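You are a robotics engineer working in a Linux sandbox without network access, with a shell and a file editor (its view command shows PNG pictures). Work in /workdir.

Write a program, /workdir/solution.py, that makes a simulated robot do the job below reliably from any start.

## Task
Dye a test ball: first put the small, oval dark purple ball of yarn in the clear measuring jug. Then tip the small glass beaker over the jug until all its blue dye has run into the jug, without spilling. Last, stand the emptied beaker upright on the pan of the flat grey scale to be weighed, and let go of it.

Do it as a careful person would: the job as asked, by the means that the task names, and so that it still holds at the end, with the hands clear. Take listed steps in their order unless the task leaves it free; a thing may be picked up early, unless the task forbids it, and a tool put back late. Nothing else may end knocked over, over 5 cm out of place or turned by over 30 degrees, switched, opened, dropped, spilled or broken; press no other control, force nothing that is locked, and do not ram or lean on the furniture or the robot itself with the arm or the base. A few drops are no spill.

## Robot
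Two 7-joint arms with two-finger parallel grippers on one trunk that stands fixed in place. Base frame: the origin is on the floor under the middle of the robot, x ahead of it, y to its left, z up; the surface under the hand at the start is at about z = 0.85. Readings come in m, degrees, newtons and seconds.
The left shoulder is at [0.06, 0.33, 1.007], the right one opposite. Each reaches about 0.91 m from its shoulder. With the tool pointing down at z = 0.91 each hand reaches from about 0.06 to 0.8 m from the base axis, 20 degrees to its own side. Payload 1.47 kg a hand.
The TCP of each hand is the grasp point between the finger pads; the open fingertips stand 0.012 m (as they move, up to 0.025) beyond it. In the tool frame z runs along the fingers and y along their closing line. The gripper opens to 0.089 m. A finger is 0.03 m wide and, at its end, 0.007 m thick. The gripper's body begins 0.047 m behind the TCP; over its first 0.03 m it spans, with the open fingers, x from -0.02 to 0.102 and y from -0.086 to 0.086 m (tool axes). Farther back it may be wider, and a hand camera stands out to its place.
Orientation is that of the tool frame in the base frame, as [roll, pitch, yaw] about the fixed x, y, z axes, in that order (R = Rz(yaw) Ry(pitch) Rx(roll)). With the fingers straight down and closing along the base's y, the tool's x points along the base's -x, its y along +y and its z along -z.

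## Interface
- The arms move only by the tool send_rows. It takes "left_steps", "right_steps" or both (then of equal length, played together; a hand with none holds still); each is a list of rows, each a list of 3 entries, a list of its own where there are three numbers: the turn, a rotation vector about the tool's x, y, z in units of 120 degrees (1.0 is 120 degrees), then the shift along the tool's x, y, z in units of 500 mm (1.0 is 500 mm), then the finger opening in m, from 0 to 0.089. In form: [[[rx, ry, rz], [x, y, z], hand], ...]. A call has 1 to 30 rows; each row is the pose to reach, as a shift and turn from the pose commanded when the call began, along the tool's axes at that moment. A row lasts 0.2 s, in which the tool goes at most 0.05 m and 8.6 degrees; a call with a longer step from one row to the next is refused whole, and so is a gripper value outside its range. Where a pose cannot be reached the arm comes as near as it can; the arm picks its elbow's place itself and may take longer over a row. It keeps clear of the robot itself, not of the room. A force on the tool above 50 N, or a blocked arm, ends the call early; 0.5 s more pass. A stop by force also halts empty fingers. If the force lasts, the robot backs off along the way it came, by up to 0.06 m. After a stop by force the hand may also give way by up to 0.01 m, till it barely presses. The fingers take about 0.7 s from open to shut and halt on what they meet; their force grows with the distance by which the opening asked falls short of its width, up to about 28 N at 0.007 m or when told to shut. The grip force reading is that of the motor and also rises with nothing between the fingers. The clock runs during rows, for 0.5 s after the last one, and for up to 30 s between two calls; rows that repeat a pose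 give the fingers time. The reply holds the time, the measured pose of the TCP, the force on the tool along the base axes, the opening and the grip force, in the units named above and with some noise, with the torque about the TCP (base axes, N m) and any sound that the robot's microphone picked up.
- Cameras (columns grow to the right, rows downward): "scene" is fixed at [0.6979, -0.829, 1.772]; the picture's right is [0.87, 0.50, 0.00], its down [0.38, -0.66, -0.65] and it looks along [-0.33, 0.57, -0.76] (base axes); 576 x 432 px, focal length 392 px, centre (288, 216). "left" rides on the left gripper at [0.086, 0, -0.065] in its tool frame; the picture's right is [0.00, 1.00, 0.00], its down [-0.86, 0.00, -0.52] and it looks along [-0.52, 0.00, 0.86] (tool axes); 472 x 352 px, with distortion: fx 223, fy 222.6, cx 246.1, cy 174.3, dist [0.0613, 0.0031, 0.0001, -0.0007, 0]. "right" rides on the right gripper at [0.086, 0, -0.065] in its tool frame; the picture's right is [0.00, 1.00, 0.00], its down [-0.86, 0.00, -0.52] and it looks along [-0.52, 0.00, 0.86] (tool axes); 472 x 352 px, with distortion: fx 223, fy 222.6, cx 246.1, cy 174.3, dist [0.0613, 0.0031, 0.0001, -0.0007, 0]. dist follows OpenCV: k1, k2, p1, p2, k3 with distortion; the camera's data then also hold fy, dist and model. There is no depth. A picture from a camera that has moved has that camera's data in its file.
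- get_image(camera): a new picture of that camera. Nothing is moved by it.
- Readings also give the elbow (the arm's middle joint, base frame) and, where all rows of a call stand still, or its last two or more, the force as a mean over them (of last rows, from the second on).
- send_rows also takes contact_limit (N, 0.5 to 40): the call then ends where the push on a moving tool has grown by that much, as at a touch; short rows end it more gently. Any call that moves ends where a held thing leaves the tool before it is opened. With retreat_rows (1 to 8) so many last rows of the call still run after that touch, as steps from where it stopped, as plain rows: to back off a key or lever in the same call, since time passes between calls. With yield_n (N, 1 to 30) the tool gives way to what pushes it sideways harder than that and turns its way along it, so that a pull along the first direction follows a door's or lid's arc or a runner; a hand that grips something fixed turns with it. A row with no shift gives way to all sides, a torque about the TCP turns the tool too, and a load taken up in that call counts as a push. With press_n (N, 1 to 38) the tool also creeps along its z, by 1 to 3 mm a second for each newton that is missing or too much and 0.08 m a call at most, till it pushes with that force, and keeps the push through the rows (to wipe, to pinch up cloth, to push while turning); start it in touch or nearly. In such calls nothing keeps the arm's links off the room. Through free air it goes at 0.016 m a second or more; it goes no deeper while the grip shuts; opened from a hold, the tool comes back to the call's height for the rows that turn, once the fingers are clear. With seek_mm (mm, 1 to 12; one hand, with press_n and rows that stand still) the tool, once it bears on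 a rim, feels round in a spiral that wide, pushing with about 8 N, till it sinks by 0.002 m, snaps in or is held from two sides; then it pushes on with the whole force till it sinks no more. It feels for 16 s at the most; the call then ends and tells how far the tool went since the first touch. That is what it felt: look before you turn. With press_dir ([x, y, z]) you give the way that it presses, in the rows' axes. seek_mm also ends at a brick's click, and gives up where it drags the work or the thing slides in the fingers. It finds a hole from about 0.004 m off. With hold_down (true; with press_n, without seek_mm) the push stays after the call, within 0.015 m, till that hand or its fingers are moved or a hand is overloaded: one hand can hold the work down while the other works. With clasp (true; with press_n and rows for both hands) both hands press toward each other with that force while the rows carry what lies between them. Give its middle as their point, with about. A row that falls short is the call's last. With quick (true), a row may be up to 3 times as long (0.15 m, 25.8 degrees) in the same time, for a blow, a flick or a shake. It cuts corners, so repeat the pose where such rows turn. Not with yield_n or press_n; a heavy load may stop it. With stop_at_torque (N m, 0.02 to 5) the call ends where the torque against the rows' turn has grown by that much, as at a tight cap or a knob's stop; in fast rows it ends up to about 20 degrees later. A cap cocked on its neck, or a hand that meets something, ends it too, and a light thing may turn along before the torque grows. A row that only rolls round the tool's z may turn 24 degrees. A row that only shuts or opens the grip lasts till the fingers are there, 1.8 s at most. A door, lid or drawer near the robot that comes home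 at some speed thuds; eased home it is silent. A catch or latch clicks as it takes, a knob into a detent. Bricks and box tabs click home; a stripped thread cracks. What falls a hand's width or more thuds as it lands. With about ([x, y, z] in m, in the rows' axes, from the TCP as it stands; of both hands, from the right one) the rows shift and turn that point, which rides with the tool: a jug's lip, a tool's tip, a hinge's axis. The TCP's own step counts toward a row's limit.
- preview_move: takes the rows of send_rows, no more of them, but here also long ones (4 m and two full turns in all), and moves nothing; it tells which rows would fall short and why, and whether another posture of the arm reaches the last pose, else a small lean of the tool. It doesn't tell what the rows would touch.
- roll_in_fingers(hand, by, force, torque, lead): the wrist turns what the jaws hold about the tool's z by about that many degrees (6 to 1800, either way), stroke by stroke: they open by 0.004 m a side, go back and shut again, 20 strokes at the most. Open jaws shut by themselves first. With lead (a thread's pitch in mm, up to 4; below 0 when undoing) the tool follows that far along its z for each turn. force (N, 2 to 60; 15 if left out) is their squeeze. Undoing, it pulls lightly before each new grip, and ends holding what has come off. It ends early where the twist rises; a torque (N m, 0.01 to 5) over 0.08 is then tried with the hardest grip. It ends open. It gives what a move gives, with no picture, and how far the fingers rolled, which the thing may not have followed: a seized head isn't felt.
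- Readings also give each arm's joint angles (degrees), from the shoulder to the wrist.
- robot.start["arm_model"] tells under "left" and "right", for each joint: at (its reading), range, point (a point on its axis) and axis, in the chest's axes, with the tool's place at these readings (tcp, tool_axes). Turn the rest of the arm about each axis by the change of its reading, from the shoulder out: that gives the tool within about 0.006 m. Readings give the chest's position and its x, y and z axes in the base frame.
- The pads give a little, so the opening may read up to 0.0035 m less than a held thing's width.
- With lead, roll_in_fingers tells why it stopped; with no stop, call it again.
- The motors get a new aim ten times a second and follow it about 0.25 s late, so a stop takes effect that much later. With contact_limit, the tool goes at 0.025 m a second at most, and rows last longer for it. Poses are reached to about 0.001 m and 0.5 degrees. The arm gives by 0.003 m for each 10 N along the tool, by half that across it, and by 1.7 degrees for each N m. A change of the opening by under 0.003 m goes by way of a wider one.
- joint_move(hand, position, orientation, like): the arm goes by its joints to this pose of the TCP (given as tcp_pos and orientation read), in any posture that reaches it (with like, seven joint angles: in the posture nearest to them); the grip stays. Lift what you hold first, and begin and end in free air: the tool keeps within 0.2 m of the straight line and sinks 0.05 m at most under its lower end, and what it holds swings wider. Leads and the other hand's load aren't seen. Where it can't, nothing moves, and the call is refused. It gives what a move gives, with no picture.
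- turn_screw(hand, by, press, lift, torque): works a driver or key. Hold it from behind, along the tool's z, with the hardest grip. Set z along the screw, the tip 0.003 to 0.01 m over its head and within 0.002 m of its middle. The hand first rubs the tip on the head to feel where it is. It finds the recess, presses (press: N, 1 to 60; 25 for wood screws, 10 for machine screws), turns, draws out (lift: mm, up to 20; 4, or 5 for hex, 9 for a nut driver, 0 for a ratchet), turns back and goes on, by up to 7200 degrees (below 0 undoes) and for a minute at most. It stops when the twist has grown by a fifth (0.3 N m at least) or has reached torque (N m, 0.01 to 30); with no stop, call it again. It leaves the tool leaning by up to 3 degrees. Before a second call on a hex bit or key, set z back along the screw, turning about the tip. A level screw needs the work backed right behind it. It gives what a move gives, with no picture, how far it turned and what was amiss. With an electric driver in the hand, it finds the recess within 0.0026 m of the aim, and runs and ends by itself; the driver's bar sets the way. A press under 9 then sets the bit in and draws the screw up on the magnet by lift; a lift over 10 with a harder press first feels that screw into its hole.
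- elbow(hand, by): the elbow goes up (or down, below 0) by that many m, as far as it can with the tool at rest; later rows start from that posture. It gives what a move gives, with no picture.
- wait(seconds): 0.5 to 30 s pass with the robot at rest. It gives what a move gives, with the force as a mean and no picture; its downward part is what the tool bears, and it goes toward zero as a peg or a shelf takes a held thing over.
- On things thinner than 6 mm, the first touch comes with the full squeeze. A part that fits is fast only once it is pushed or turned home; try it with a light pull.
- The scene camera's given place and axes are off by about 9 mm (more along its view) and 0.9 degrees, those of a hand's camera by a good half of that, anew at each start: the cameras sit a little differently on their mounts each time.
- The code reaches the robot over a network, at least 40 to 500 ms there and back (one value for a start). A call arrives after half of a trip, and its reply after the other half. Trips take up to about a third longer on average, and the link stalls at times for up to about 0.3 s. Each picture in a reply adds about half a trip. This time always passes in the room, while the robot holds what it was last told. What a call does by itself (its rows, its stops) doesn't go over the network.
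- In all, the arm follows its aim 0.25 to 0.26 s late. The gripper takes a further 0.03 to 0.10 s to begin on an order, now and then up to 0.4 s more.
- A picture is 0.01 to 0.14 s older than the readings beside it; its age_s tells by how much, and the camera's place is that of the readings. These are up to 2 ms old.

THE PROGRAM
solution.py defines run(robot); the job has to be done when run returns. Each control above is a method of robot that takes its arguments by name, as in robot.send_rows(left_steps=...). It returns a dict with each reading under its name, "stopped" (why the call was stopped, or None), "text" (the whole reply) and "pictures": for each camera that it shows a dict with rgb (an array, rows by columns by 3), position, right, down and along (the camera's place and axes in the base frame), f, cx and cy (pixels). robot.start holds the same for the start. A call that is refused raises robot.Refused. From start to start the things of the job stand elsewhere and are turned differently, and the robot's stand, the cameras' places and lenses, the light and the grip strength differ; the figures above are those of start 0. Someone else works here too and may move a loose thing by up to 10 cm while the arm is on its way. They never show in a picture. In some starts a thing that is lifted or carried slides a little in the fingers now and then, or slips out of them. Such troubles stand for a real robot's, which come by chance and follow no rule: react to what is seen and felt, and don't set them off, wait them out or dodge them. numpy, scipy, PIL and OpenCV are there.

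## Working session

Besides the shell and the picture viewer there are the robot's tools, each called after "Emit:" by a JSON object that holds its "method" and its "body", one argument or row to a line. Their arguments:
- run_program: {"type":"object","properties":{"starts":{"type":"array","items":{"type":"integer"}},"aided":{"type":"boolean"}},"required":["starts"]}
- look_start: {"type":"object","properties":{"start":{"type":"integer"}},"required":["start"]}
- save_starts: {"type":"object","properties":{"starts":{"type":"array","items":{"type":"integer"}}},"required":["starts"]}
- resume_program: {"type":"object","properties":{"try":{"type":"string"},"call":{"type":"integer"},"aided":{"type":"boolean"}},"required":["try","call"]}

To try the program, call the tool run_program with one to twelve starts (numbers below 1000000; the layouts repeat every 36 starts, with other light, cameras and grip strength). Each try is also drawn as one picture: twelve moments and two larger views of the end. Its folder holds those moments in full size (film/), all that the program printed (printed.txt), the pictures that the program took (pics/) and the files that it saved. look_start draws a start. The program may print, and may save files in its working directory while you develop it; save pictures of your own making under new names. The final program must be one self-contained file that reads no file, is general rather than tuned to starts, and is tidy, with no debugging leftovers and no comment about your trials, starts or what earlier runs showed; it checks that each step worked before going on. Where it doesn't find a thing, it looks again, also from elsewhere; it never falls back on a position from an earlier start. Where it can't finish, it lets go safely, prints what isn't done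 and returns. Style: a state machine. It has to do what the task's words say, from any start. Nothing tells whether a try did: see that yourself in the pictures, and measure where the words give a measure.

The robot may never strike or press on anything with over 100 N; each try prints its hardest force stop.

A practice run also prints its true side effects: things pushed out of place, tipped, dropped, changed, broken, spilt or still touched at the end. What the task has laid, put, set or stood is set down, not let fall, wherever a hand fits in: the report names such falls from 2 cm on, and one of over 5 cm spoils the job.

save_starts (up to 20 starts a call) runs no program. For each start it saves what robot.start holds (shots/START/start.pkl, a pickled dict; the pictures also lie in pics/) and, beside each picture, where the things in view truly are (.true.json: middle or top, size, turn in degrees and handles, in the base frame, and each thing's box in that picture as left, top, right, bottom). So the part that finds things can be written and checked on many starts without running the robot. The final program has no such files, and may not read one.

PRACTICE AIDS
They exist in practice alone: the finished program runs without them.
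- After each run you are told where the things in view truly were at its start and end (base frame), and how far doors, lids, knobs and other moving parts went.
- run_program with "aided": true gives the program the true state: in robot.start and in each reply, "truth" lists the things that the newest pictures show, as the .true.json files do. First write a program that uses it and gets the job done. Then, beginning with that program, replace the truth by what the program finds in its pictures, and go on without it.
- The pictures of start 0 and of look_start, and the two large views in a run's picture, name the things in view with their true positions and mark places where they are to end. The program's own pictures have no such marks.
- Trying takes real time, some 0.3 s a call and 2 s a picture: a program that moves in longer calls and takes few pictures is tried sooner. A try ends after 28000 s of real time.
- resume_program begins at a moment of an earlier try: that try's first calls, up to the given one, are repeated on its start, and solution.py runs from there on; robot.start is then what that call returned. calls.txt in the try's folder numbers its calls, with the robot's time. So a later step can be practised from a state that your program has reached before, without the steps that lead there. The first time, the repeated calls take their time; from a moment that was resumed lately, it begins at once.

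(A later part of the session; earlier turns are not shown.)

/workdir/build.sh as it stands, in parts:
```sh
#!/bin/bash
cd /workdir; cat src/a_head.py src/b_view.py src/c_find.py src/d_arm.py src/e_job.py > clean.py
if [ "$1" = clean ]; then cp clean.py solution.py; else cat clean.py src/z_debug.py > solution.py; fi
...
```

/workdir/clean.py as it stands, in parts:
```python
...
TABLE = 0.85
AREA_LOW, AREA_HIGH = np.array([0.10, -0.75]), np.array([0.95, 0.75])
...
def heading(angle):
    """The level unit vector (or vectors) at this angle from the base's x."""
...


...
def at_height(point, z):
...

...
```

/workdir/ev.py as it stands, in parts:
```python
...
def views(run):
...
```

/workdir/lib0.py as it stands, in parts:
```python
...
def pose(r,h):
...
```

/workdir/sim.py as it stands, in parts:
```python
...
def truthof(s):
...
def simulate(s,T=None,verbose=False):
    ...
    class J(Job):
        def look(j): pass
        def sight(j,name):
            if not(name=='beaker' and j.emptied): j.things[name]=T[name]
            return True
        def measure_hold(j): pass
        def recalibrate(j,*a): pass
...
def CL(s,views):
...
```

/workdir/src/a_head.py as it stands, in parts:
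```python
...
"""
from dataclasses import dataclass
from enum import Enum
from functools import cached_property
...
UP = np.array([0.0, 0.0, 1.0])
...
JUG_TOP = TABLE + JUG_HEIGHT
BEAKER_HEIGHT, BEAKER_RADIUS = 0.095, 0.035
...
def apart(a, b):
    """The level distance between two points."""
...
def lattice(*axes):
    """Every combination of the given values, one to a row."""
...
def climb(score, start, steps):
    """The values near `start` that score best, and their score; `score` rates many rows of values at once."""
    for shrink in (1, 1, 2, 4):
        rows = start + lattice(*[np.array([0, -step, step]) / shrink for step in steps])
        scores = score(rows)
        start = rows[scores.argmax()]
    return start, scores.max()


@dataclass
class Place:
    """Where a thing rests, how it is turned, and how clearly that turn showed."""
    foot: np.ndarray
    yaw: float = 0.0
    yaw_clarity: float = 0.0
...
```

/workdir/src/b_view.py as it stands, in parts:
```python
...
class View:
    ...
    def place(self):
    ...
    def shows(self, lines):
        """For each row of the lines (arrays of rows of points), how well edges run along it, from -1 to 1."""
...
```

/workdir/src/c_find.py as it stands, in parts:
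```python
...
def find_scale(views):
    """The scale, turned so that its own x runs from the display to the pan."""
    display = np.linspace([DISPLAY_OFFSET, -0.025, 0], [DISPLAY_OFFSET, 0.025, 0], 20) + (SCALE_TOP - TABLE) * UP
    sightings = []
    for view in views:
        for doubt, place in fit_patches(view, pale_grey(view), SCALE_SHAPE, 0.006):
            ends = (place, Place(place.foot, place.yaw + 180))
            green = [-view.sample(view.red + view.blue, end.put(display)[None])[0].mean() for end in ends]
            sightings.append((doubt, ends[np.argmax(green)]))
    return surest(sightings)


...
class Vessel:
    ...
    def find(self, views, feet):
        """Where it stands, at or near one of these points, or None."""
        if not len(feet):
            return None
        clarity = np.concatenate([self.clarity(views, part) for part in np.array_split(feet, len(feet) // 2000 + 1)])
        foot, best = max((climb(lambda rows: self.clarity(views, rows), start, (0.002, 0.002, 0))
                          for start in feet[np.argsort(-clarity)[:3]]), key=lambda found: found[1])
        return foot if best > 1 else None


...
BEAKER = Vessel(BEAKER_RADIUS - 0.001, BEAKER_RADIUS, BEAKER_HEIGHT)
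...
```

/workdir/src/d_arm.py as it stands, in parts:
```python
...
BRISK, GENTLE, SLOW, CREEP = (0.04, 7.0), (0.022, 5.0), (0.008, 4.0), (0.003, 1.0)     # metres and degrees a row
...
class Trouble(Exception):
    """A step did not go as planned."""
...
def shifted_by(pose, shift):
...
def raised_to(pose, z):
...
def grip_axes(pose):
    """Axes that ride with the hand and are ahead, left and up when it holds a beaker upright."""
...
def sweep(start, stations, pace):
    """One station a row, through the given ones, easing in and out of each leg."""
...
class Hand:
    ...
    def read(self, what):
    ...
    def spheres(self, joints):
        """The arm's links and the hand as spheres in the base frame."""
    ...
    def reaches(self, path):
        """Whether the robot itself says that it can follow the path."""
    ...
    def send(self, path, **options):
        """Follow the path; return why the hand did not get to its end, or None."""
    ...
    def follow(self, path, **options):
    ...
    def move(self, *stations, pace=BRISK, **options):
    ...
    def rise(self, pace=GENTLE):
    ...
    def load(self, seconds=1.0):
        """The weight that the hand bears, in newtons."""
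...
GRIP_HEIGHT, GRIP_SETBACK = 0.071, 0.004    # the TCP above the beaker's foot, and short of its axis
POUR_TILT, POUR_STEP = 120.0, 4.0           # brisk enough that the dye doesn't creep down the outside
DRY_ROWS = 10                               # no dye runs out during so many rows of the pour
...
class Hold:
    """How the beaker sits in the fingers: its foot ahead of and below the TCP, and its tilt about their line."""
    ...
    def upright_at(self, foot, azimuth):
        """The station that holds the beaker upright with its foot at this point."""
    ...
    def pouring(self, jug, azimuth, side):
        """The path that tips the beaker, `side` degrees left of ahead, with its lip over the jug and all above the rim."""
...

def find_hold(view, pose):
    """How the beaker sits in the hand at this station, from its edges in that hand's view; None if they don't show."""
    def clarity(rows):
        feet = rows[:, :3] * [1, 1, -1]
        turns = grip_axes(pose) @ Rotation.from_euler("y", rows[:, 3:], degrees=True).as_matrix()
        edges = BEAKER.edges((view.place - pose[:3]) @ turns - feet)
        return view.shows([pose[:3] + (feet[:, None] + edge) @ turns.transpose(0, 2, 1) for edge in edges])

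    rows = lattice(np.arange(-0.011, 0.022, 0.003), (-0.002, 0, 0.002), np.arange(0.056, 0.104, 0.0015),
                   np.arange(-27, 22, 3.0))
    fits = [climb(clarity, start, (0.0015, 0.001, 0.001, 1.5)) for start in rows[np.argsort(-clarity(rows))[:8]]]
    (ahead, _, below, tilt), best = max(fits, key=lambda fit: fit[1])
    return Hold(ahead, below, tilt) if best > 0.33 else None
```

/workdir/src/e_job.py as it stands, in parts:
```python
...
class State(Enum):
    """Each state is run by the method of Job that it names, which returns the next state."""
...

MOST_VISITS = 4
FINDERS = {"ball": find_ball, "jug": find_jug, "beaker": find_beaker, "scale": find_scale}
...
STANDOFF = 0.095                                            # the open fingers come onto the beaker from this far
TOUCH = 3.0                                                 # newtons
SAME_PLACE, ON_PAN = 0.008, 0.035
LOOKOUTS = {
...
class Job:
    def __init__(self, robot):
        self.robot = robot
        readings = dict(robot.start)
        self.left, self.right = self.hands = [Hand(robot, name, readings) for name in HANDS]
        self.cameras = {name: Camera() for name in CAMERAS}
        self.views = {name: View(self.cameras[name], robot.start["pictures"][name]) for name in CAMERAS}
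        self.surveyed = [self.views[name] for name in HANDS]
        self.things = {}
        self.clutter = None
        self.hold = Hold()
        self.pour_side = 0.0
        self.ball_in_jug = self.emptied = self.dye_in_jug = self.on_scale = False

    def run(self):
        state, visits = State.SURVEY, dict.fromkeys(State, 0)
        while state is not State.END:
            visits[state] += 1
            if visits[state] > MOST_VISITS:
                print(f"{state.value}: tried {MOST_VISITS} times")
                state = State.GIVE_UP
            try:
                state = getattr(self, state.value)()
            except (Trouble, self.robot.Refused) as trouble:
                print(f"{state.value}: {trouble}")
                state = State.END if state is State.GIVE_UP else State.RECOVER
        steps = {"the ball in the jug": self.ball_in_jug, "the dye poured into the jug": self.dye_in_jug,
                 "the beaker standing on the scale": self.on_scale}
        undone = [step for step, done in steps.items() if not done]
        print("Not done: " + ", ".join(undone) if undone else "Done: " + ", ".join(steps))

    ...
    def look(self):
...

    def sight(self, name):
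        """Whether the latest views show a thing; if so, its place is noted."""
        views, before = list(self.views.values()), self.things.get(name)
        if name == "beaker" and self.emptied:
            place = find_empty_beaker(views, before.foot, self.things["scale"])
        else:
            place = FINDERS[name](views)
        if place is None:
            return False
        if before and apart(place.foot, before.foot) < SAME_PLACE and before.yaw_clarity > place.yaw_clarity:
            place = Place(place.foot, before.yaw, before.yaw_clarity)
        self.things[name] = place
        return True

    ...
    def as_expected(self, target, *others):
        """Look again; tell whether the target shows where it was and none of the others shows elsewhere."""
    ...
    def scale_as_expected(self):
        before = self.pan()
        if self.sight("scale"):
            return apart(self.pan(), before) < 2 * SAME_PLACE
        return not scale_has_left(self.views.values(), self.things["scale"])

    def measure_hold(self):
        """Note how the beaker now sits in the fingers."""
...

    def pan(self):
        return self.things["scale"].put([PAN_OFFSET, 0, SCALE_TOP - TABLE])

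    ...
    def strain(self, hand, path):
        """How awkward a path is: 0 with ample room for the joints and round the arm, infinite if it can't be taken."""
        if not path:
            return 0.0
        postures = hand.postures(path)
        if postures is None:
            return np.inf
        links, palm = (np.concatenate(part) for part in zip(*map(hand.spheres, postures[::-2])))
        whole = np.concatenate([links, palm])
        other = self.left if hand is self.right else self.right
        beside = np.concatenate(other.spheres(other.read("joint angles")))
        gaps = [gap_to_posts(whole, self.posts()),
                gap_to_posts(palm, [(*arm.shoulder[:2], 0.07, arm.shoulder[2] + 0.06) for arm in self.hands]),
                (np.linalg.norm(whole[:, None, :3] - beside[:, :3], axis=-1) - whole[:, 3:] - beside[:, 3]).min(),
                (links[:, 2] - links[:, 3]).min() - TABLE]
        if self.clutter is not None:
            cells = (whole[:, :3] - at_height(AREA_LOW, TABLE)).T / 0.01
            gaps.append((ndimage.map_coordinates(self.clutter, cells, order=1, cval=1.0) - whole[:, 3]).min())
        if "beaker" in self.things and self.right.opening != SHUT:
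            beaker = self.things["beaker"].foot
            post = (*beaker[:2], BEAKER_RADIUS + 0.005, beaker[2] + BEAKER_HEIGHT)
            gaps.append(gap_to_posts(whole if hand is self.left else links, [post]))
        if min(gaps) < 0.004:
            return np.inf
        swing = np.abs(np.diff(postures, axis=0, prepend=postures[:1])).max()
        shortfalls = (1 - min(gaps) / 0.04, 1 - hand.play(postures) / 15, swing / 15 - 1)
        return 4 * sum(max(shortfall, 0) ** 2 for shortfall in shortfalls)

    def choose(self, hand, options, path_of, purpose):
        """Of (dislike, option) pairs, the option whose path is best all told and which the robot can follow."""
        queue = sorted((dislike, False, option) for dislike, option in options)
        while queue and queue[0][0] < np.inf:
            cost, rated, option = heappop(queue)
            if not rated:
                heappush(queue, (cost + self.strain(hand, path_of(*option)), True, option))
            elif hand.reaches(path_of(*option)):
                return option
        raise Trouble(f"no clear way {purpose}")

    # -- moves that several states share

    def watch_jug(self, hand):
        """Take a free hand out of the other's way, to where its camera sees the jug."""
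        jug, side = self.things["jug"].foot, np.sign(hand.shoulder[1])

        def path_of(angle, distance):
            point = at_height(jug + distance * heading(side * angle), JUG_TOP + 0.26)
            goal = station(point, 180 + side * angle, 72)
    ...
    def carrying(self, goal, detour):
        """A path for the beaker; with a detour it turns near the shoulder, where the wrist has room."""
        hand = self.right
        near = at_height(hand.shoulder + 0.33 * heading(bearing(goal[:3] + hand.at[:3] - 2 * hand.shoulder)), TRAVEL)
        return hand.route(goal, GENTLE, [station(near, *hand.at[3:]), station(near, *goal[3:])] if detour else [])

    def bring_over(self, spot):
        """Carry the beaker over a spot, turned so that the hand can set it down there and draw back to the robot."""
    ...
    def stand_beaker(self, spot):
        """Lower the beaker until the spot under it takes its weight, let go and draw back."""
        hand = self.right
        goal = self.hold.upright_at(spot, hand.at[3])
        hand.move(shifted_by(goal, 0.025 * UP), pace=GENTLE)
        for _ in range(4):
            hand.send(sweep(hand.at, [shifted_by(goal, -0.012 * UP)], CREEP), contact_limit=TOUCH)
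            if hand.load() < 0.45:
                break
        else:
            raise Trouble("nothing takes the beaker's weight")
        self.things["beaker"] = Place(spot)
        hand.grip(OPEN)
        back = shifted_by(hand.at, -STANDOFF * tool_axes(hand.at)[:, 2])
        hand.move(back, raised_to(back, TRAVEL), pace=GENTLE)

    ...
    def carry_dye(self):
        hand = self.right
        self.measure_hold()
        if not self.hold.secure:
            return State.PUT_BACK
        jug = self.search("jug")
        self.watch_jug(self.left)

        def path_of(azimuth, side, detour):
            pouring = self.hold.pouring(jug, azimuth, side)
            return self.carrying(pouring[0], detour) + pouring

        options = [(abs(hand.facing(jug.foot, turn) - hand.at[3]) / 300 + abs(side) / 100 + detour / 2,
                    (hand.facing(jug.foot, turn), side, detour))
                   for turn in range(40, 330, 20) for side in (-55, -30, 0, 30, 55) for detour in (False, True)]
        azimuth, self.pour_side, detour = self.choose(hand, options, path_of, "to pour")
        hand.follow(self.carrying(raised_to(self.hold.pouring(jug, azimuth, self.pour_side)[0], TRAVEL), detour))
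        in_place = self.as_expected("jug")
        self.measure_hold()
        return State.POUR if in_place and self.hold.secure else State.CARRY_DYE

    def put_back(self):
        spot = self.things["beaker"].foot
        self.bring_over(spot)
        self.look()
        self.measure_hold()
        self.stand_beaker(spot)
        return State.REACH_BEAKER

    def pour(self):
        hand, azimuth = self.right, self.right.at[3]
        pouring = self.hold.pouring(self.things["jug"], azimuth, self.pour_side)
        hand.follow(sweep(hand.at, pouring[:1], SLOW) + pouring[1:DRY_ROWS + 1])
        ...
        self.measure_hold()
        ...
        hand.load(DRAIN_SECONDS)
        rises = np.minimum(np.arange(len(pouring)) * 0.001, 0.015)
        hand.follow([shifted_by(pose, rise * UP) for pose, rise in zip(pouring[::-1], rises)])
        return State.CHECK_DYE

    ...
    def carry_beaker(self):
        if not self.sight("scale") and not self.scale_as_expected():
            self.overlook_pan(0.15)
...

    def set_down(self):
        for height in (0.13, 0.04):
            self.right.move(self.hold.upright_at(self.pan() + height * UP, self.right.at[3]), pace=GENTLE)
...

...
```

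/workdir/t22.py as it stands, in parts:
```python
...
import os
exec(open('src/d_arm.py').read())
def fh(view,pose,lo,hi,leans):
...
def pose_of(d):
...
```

```bash
cd /workdir && python3 - <<'E'
def sub(p,*pairs):
    s=open(p).read()
    for a,b in pairs:
        assert s.count(a)==1,(p,a,s.count(a))
        s=s.replace(a,b)
    open(p,'w').write(s)
sub('src/a_head.py',("from dataclasses import dataclass\n","from collections import Counter\nfrom dataclasses import dataclass\n"))
sub('src/c_find.py',('''            sightings.append((doubt, ends[np.argmax(green)]))
''','''            clarity = np.ptp(green)
            sightings.append((doubt - 0.05 * min(clarity, 0.08), Place(place.foot, ends[np.argmax(green)].yaw, clarity)))
'''))
s=open('src/d_arm.py').read()
old=s[s.index("def find_hold("):]
new='''def find_hold(view, pose):
    """How the beaker sits in the hand at this station, from its edges in that hand's view; None if they don't show."""
    def clarity(rows):
        feet = rows[:, :3] * [1, 1, -1]
        turns = grip_axes(pose) @ Rotation.from_euler("yx", rows[:, 3:], degrees=True).as_matrix()
        edges = BEAKER.edges((view.place - pose[:3]) @ turns - feet)
        return view.shows([pose[:3] + (feet[:, None] + edge) @ turns.transpose(0, 2, 1) for edge in edges])

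    rows = lattice(np.arange(-0.011, 0.022, 0.003), (-0.002, 0, 0.002), np.arange(0.059, HANG_DEPTH, 0.0015),
                   np.arange(-27, 22, 3.0), (-8, 0, 8))
    rows = rows[(rows[:, 4] == 0) | (rows[:, 2] > BEAKER_HEIGHT + 0.008)]     # it leans only when held by its rim
    (ahead, _, below, tilt, _), best = best_of(clarity, rows, (0.0015, 0.001, 0.001, 1.5, 0), 8)
    return Hold(ahead, below, tilt) if best > 0.4 else None

'''
sub('src/d_arm.py',(old,new),
("POUR_TILT, POUR_STEP =","HANG_DEPTH = 0.118                          # the farthest that its foot can slide below the TCP\nPOUR_TILT, POUR_STEP ="))
sub('src/a_head.py',('''    """The values near `start` that score best, and their score; `score` rates many rows of values at once."""
    for shrink in (1, 1, 2, 4):
        rows = start + lattice(*[np.array([0, -step, step]) / shrink for step in steps])
        scores = score(rows)
        start = rows[scores.argmax()]
    return start, scores.max()
''','''    """The values near `start` that score best, and their score; `score` rates many rows of values at once."""
    for shrink in (1, 1, 2, 4):
        rows = start + lattice(*[np.unique([-step, 0, step]) / shrink for step in steps])
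        scores = score(rows)
        start = rows[scores.argmax()]
    return start, scores.max()


def best_of(score, rows, steps, tries):
    """The best that a climb finds from the few best of many rows, and its score."""
    scores = np.concatenate([score(part) for part in np.array_split(rows, len(rows) // 2000 + 1)])
    return max((climb(score, start, steps) for start in rows[np.argsort(-scores)[:tries]]), key=lambda top: top[1])
'''))
s=open('src/c_find.py').read()
old=s[s.index("        clarity = np.concatenate([self.clarity(views, part)"):s.index("        return foot if best > 1")]
sub('src/c_find.py',(old,"        foot, best = best_of(lambda rows: self.clarity(views, rows), feet, (0.002, 0.002, 0), 3)\n"))
s=open('src/e_job.py').read()
def between(a,b): return s[s.index(a):s.index(b)]
sub('src/e_job.py',
("MOST_VISITS = 4","MOST_VISITS = 8"),
("SAME_PLACE, ON_PAN = 0.008, 0.035","SAME_PLACE, ON_PAN, NEARBY = 0.008, 0.035, 0.15"),
('''        self.hold = Hold()
        self.pour_side = 0.0
''','''        self.hold, self.first_width = Hold(), None
        self.pour_side = 0.0
        self.last_choice, self.setbacks = None, Counter()
'''),
('''state, visits = State.SURVEY, dict.fromkeys(State, 0)''','''state, visits = State.SURVEY, Counter()'''),
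('''                print(f"{state.value}: {trouble}")
''','''                print(f"{state.value}: {trouble}")
                self.setbacks[self.last_choice] += 1
'''),
('''    def sight(self, name):
        """Whether the latest views show a thing; if so, its place is noted."""''','''    def sight(self, name, within=np.inf):
        """Whether the latest views show a thing, so near to where it was; if so, its place is noted."""'''),
('''        if place is None:
            return False
''','''        if place is None or before and apart(place.foot, before.foot) > within:
            return False
'''),
('''        if self.sight("scale"):
''','''        if self.sight("scale", NEARBY):
'''),
('''        if not self.sight("scale") and not''','''        if not self.sight("scale", NEARBY) and not'''),
('''    def pan(self):''','''    def hold_is_secure(self):
        self.measure_hold()
        return self.hold.secure and abs(self.right.read("grip_width") - self.first_width) < 0.005

    def pan(self):'''),
(between("    def choose(self","    # -- moves that several"),'''    def choose(self, hand, options, path_of, purpose):
        """Of (dislike, option) pairs, the option whose path is best all told and which the robot can follow."""
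        queue = sorted((dislike + self.setbacks[purpose, i] / 2, False, i) for i, (dislike, _) in enumerate(options))
        while queue and queue[0][0] < np.inf:
            cost, rated, i = heappop(queue)
            option = options[i][1]
            if not rated:
                heappush(queue, (cost + self.strain(hand, path_of(*option)), True, i))
            elif hand.reaches(path_of(*option)):
                self.last_choice = purpose, i
                return option
        raise Trouble(f"no clear way {purpose}")

'''),
('''        beside = np.concatenate(other.spheres(other.read("joint angles")))
''','''        beside = np.concatenate(other.spheres(other.read("joint angles"))) + [0, 0, 0, ARMS_APART]
'''),
('''TOUCH = 3.0 ''','''ARMS_APART = 0.04                                           # the robot lets its arms come no nearer to each other
TOUCH = 3.0 '''),
('''        hand = self.right

        def path_of(azimuth, detour):
            goal = self.hold.upright_at(spot, azimuth)''','''        hand = self.right
        hand.move(raised_to(hand.at, max(hand.at[2], JUG_TOP + 0.025 + self.hold.below)), pace=SLOW)

        def path_of(azimuth, detour):
            goal = self.hold.upright_at(spot, azimuth)'''),
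(between("        goal = self.hold.upright_at(spot, hand.at[3])","        self.things[\"beaker\"] = Place(spot)"),
'''        goal = self.hold.upright_at(spot, hand.at[3])
        hand.move(raised_to(goal, min(hand.at[2], spot[2] + HANG_DEPTH + 0.015)), pace=GENTLE)
        for _ in range(5):
            hand.send(sweep(hand.at, [raised_to(goal, spot[2] + GRIP_HEIGHT - 0.012)], CREEP), contact_limit=TOUCH)
            if hand.load() < 0.45:
                break
            hand.move(shifted_by(hand.at, -0.0005 * UP), pace=CREEP)
            if hand.load() < 0.45:
                break
        else:
            raise Trouble("nothing takes the beaker's weight")
'''),
('''        self.hold = Hold()
        hand.rise(SLOW)''','''        self.hold, self.first_width = Hold(), hand.read("grip_width")
        hand.rise(SLOW)'''),
('''        self.measure_hold()
        if not self.hold.secure:
            return State.PUT_BACK''','''        if not self.hold_is_secure():
            return State.PUT_BACK'''),
('''        in_place = self.as_expected("jug")
        self.measure_hold()
        return State.POUR if in_place and self.hold.secure else State.CARRY_DYE
''','''        return State.POUR if self.as_expected("jug") and self.hold_is_secure() else State.CARRY_DYE
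'''),
('''        self.bring_over(spot)
        self.look()
        self.measure_hold()
        self.stand_beaker(spot)
''','''        if apart(self.right.at, spot) > BEAKER_RADIUS:
            self.bring_over(spot)
        self.stand_beaker(spot)
'''),
('''        rises = np.minimum(np.arange(len(pouring)) * 0.001, 0.015)
        hand.follow([shifted_by(pose, rise * UP) for pose, rise in zip(pouring[::-1], rises)])
''','''        hand.follow([shifted_by(pose, min(row, 15) * 0.001 * UP) for row, pose in enumerate(pouring[-2::-1], 1)])
'''),
("for height in (0.13, 0.04):","for height in (0.13, 0.062):"),
)
E
./build.sh && sed -i 's/def measure_hold(j): pass/def measure_hold(j): pass/; s/def sight(j,name):/def sight(j,name,within=0):/' sim.py && OMP_NUM_THREADS=1 python3 sim.py | grep -v "| *$"
cat > t23.py <<'E'
from t22 import *
def one(run):
    P,V=views(run); o=[]
    for i,d in enumerate(P):
        if d['cam']=='right' and 0.06<d['state']['right_grip_width']<0.08:
            t=time.time(); h=find_hold(V[i],pose_of(d)); o.append('None' if h is None else '%d/%d/%d'%(round(h.ahead*1000),round(h.below*1000),round(h.tilt)))
    return run+' '+' '.join(o)+' %.1fs'%(time.time()-t)
from multiprocessing import Pool
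runs=sorted(os.path.basename(r) for a in sys.argv[1:] for r in glob.glob('runs/'+a))
with Pool(2) as p: print('\n'.join(p.map(one,runs)))
E
OMP_NUM_THREADS=1 python3 t23.py '01[234]_*'
```

```text
012_start0 6/70/0 5/74/-5 5/74/-5 7/76/-12 8/76/-14 7/73/-17 0.4s
012_start17 4/70/0 5/71/0 5/70/0 4/72/-4 6/71/0 3/71/-3 0.4s
012_start23 4/68/3 4/70/1 5/70/1 4/70/1 5/70/-1 5/70/-2 3/70/1 0.4s
012_start27 4/69/2 4/68/1 4/69/1 2/70/0 -2/78/-7 -2/77/-4 0.4s
012_start34 7/69/0 8/70/2 9/70/3 7/71/-2 11/70/2 11/70/2 0.4s
012_start44 6/70/1 6/70/1 4/72/-1 8/72/-6 0/76/-9 0/77/-7 0.4s
013_start35 2/72/-2 1/77/-3 1/76/-2 2/76/-4 0/75/-6 -4/77/-7 0.4s
014_start10 4/68/1 4/69/0 3/70/0 3/70/-6 4/70/-6 6/69/-3 5/69/-4 0.4s
014_start11 4/70/0 5/70/1 3/70/0 3/71/0 7/71/-2 4/70/-1 0.4s
014_start14 -2/113/-2 -5/114/-3 0.4s
014_start15 4/93/-1 2/93/-3 2/73/-3 -1/72/-3 -1/73/-3 -1/73/-3 1/72/-4 -1/72/-3 0.4s
014_start16 3/70/-1 5/70/1 4/71/0 8/70/0 12/71/-2 12/70/-1 0.4s
014_start19 4/70/2 2/69/0 4/71/2 2/70/0 -1/74/-5 -1/75/-6 0.4s
014_start20 5/70/2 1/75/-2 0/76/-3 1/74/-2 0/77/-4 0/78/-4 0.4s
014_start22 8/74/0 5/79/-3 6/78/-3 7/81/-3 5/80/-4 3/82/-4 0.4s
014_start24 2/70/0 1/68/2 2/71/-1 2/71/-2 3/70/-1 2/69/1 0.4s
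014_start25 7/71/4 4/70/2 2/70/0 2/72/-2 1/74/-4 -2/70/-1 0.4s
014_start26 5/71/0 4/72/-1 3/70/0 6/72/1 2/73/-4 3/73/-3 0.4s
014_start28 4/71/1 3/72/0 4/73/2 4/72/0 7/73/-3 6/72/-1 6/72/-1 6/72/-1 5/71/1 0.4s
```

```bash
cd /workdir && cat > sim2.py <<'E'
from sim import *
import copy
RAD=dict(ball=0.035,jug=0.07,beaker=0.04,scale=0.13)
def trial(k):
    rng=np.random.default_rng(k); s=k%36; T=truthof(s); cl=CL(s,None); off=T['ball'].foot[0]-0.384
    name=sys.argv[1].split(',')[k//36%len(sys.argv[1].split(','))]
    for _ in range(200):
        p=T[name].foot+rng.uniform(0.06,0.1)*heading(rng.uniform(0,360))
        if any(apart(p,T[o].foot)<RAD[o]+RAD[name]+0.02 for o in T if o!=name): continue
        if p[0]<0.17+off+RAD[name]*0.8: continue
        c=ndimage.map_coordinates(cl,((p-at_height(AREA_LOW,TABLE))/0.01+[0,0,2.5 if name=='scale' else 0])[:,None],order=1)[0]
        if name!='scale' and c<RAD[name]+0.015: continue
        if name=='scale' and (p[1]<T[name].foot[1]-0.02 or p[0]>T[name].foot[0]+0.06): continue
        break
    T[name]=Place(p,T[name].yaw+rng.uniform(-15,15))
    ok,t=simulate(s,T)
    return ok,'%d %s %s jug %s beaker %s %s'%(k,name,p[:2].round(2),T['jug'].foot[:2].round(2),T['beaker'].foot[:2].round(2),t.split('|')[0][:150])
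if __name__=='__main__':
    S.MOST_VISITS=3
    from multiprocessing import Pool
    n=0
    with Pool(2) as p:
        for ok,t in p.imap(trial,range(int(sys.argv[2]))):
            if not ok: print(t,flush=True); n+=1
    print(n,'failed')
E
time OMP_NUM_THREADS=1 python3 sim2.py ball,jug,beaker,scale 432
```

```text
0 failed
real	2m51.330s
user	5m31.404s
sys	0m3.900s
```

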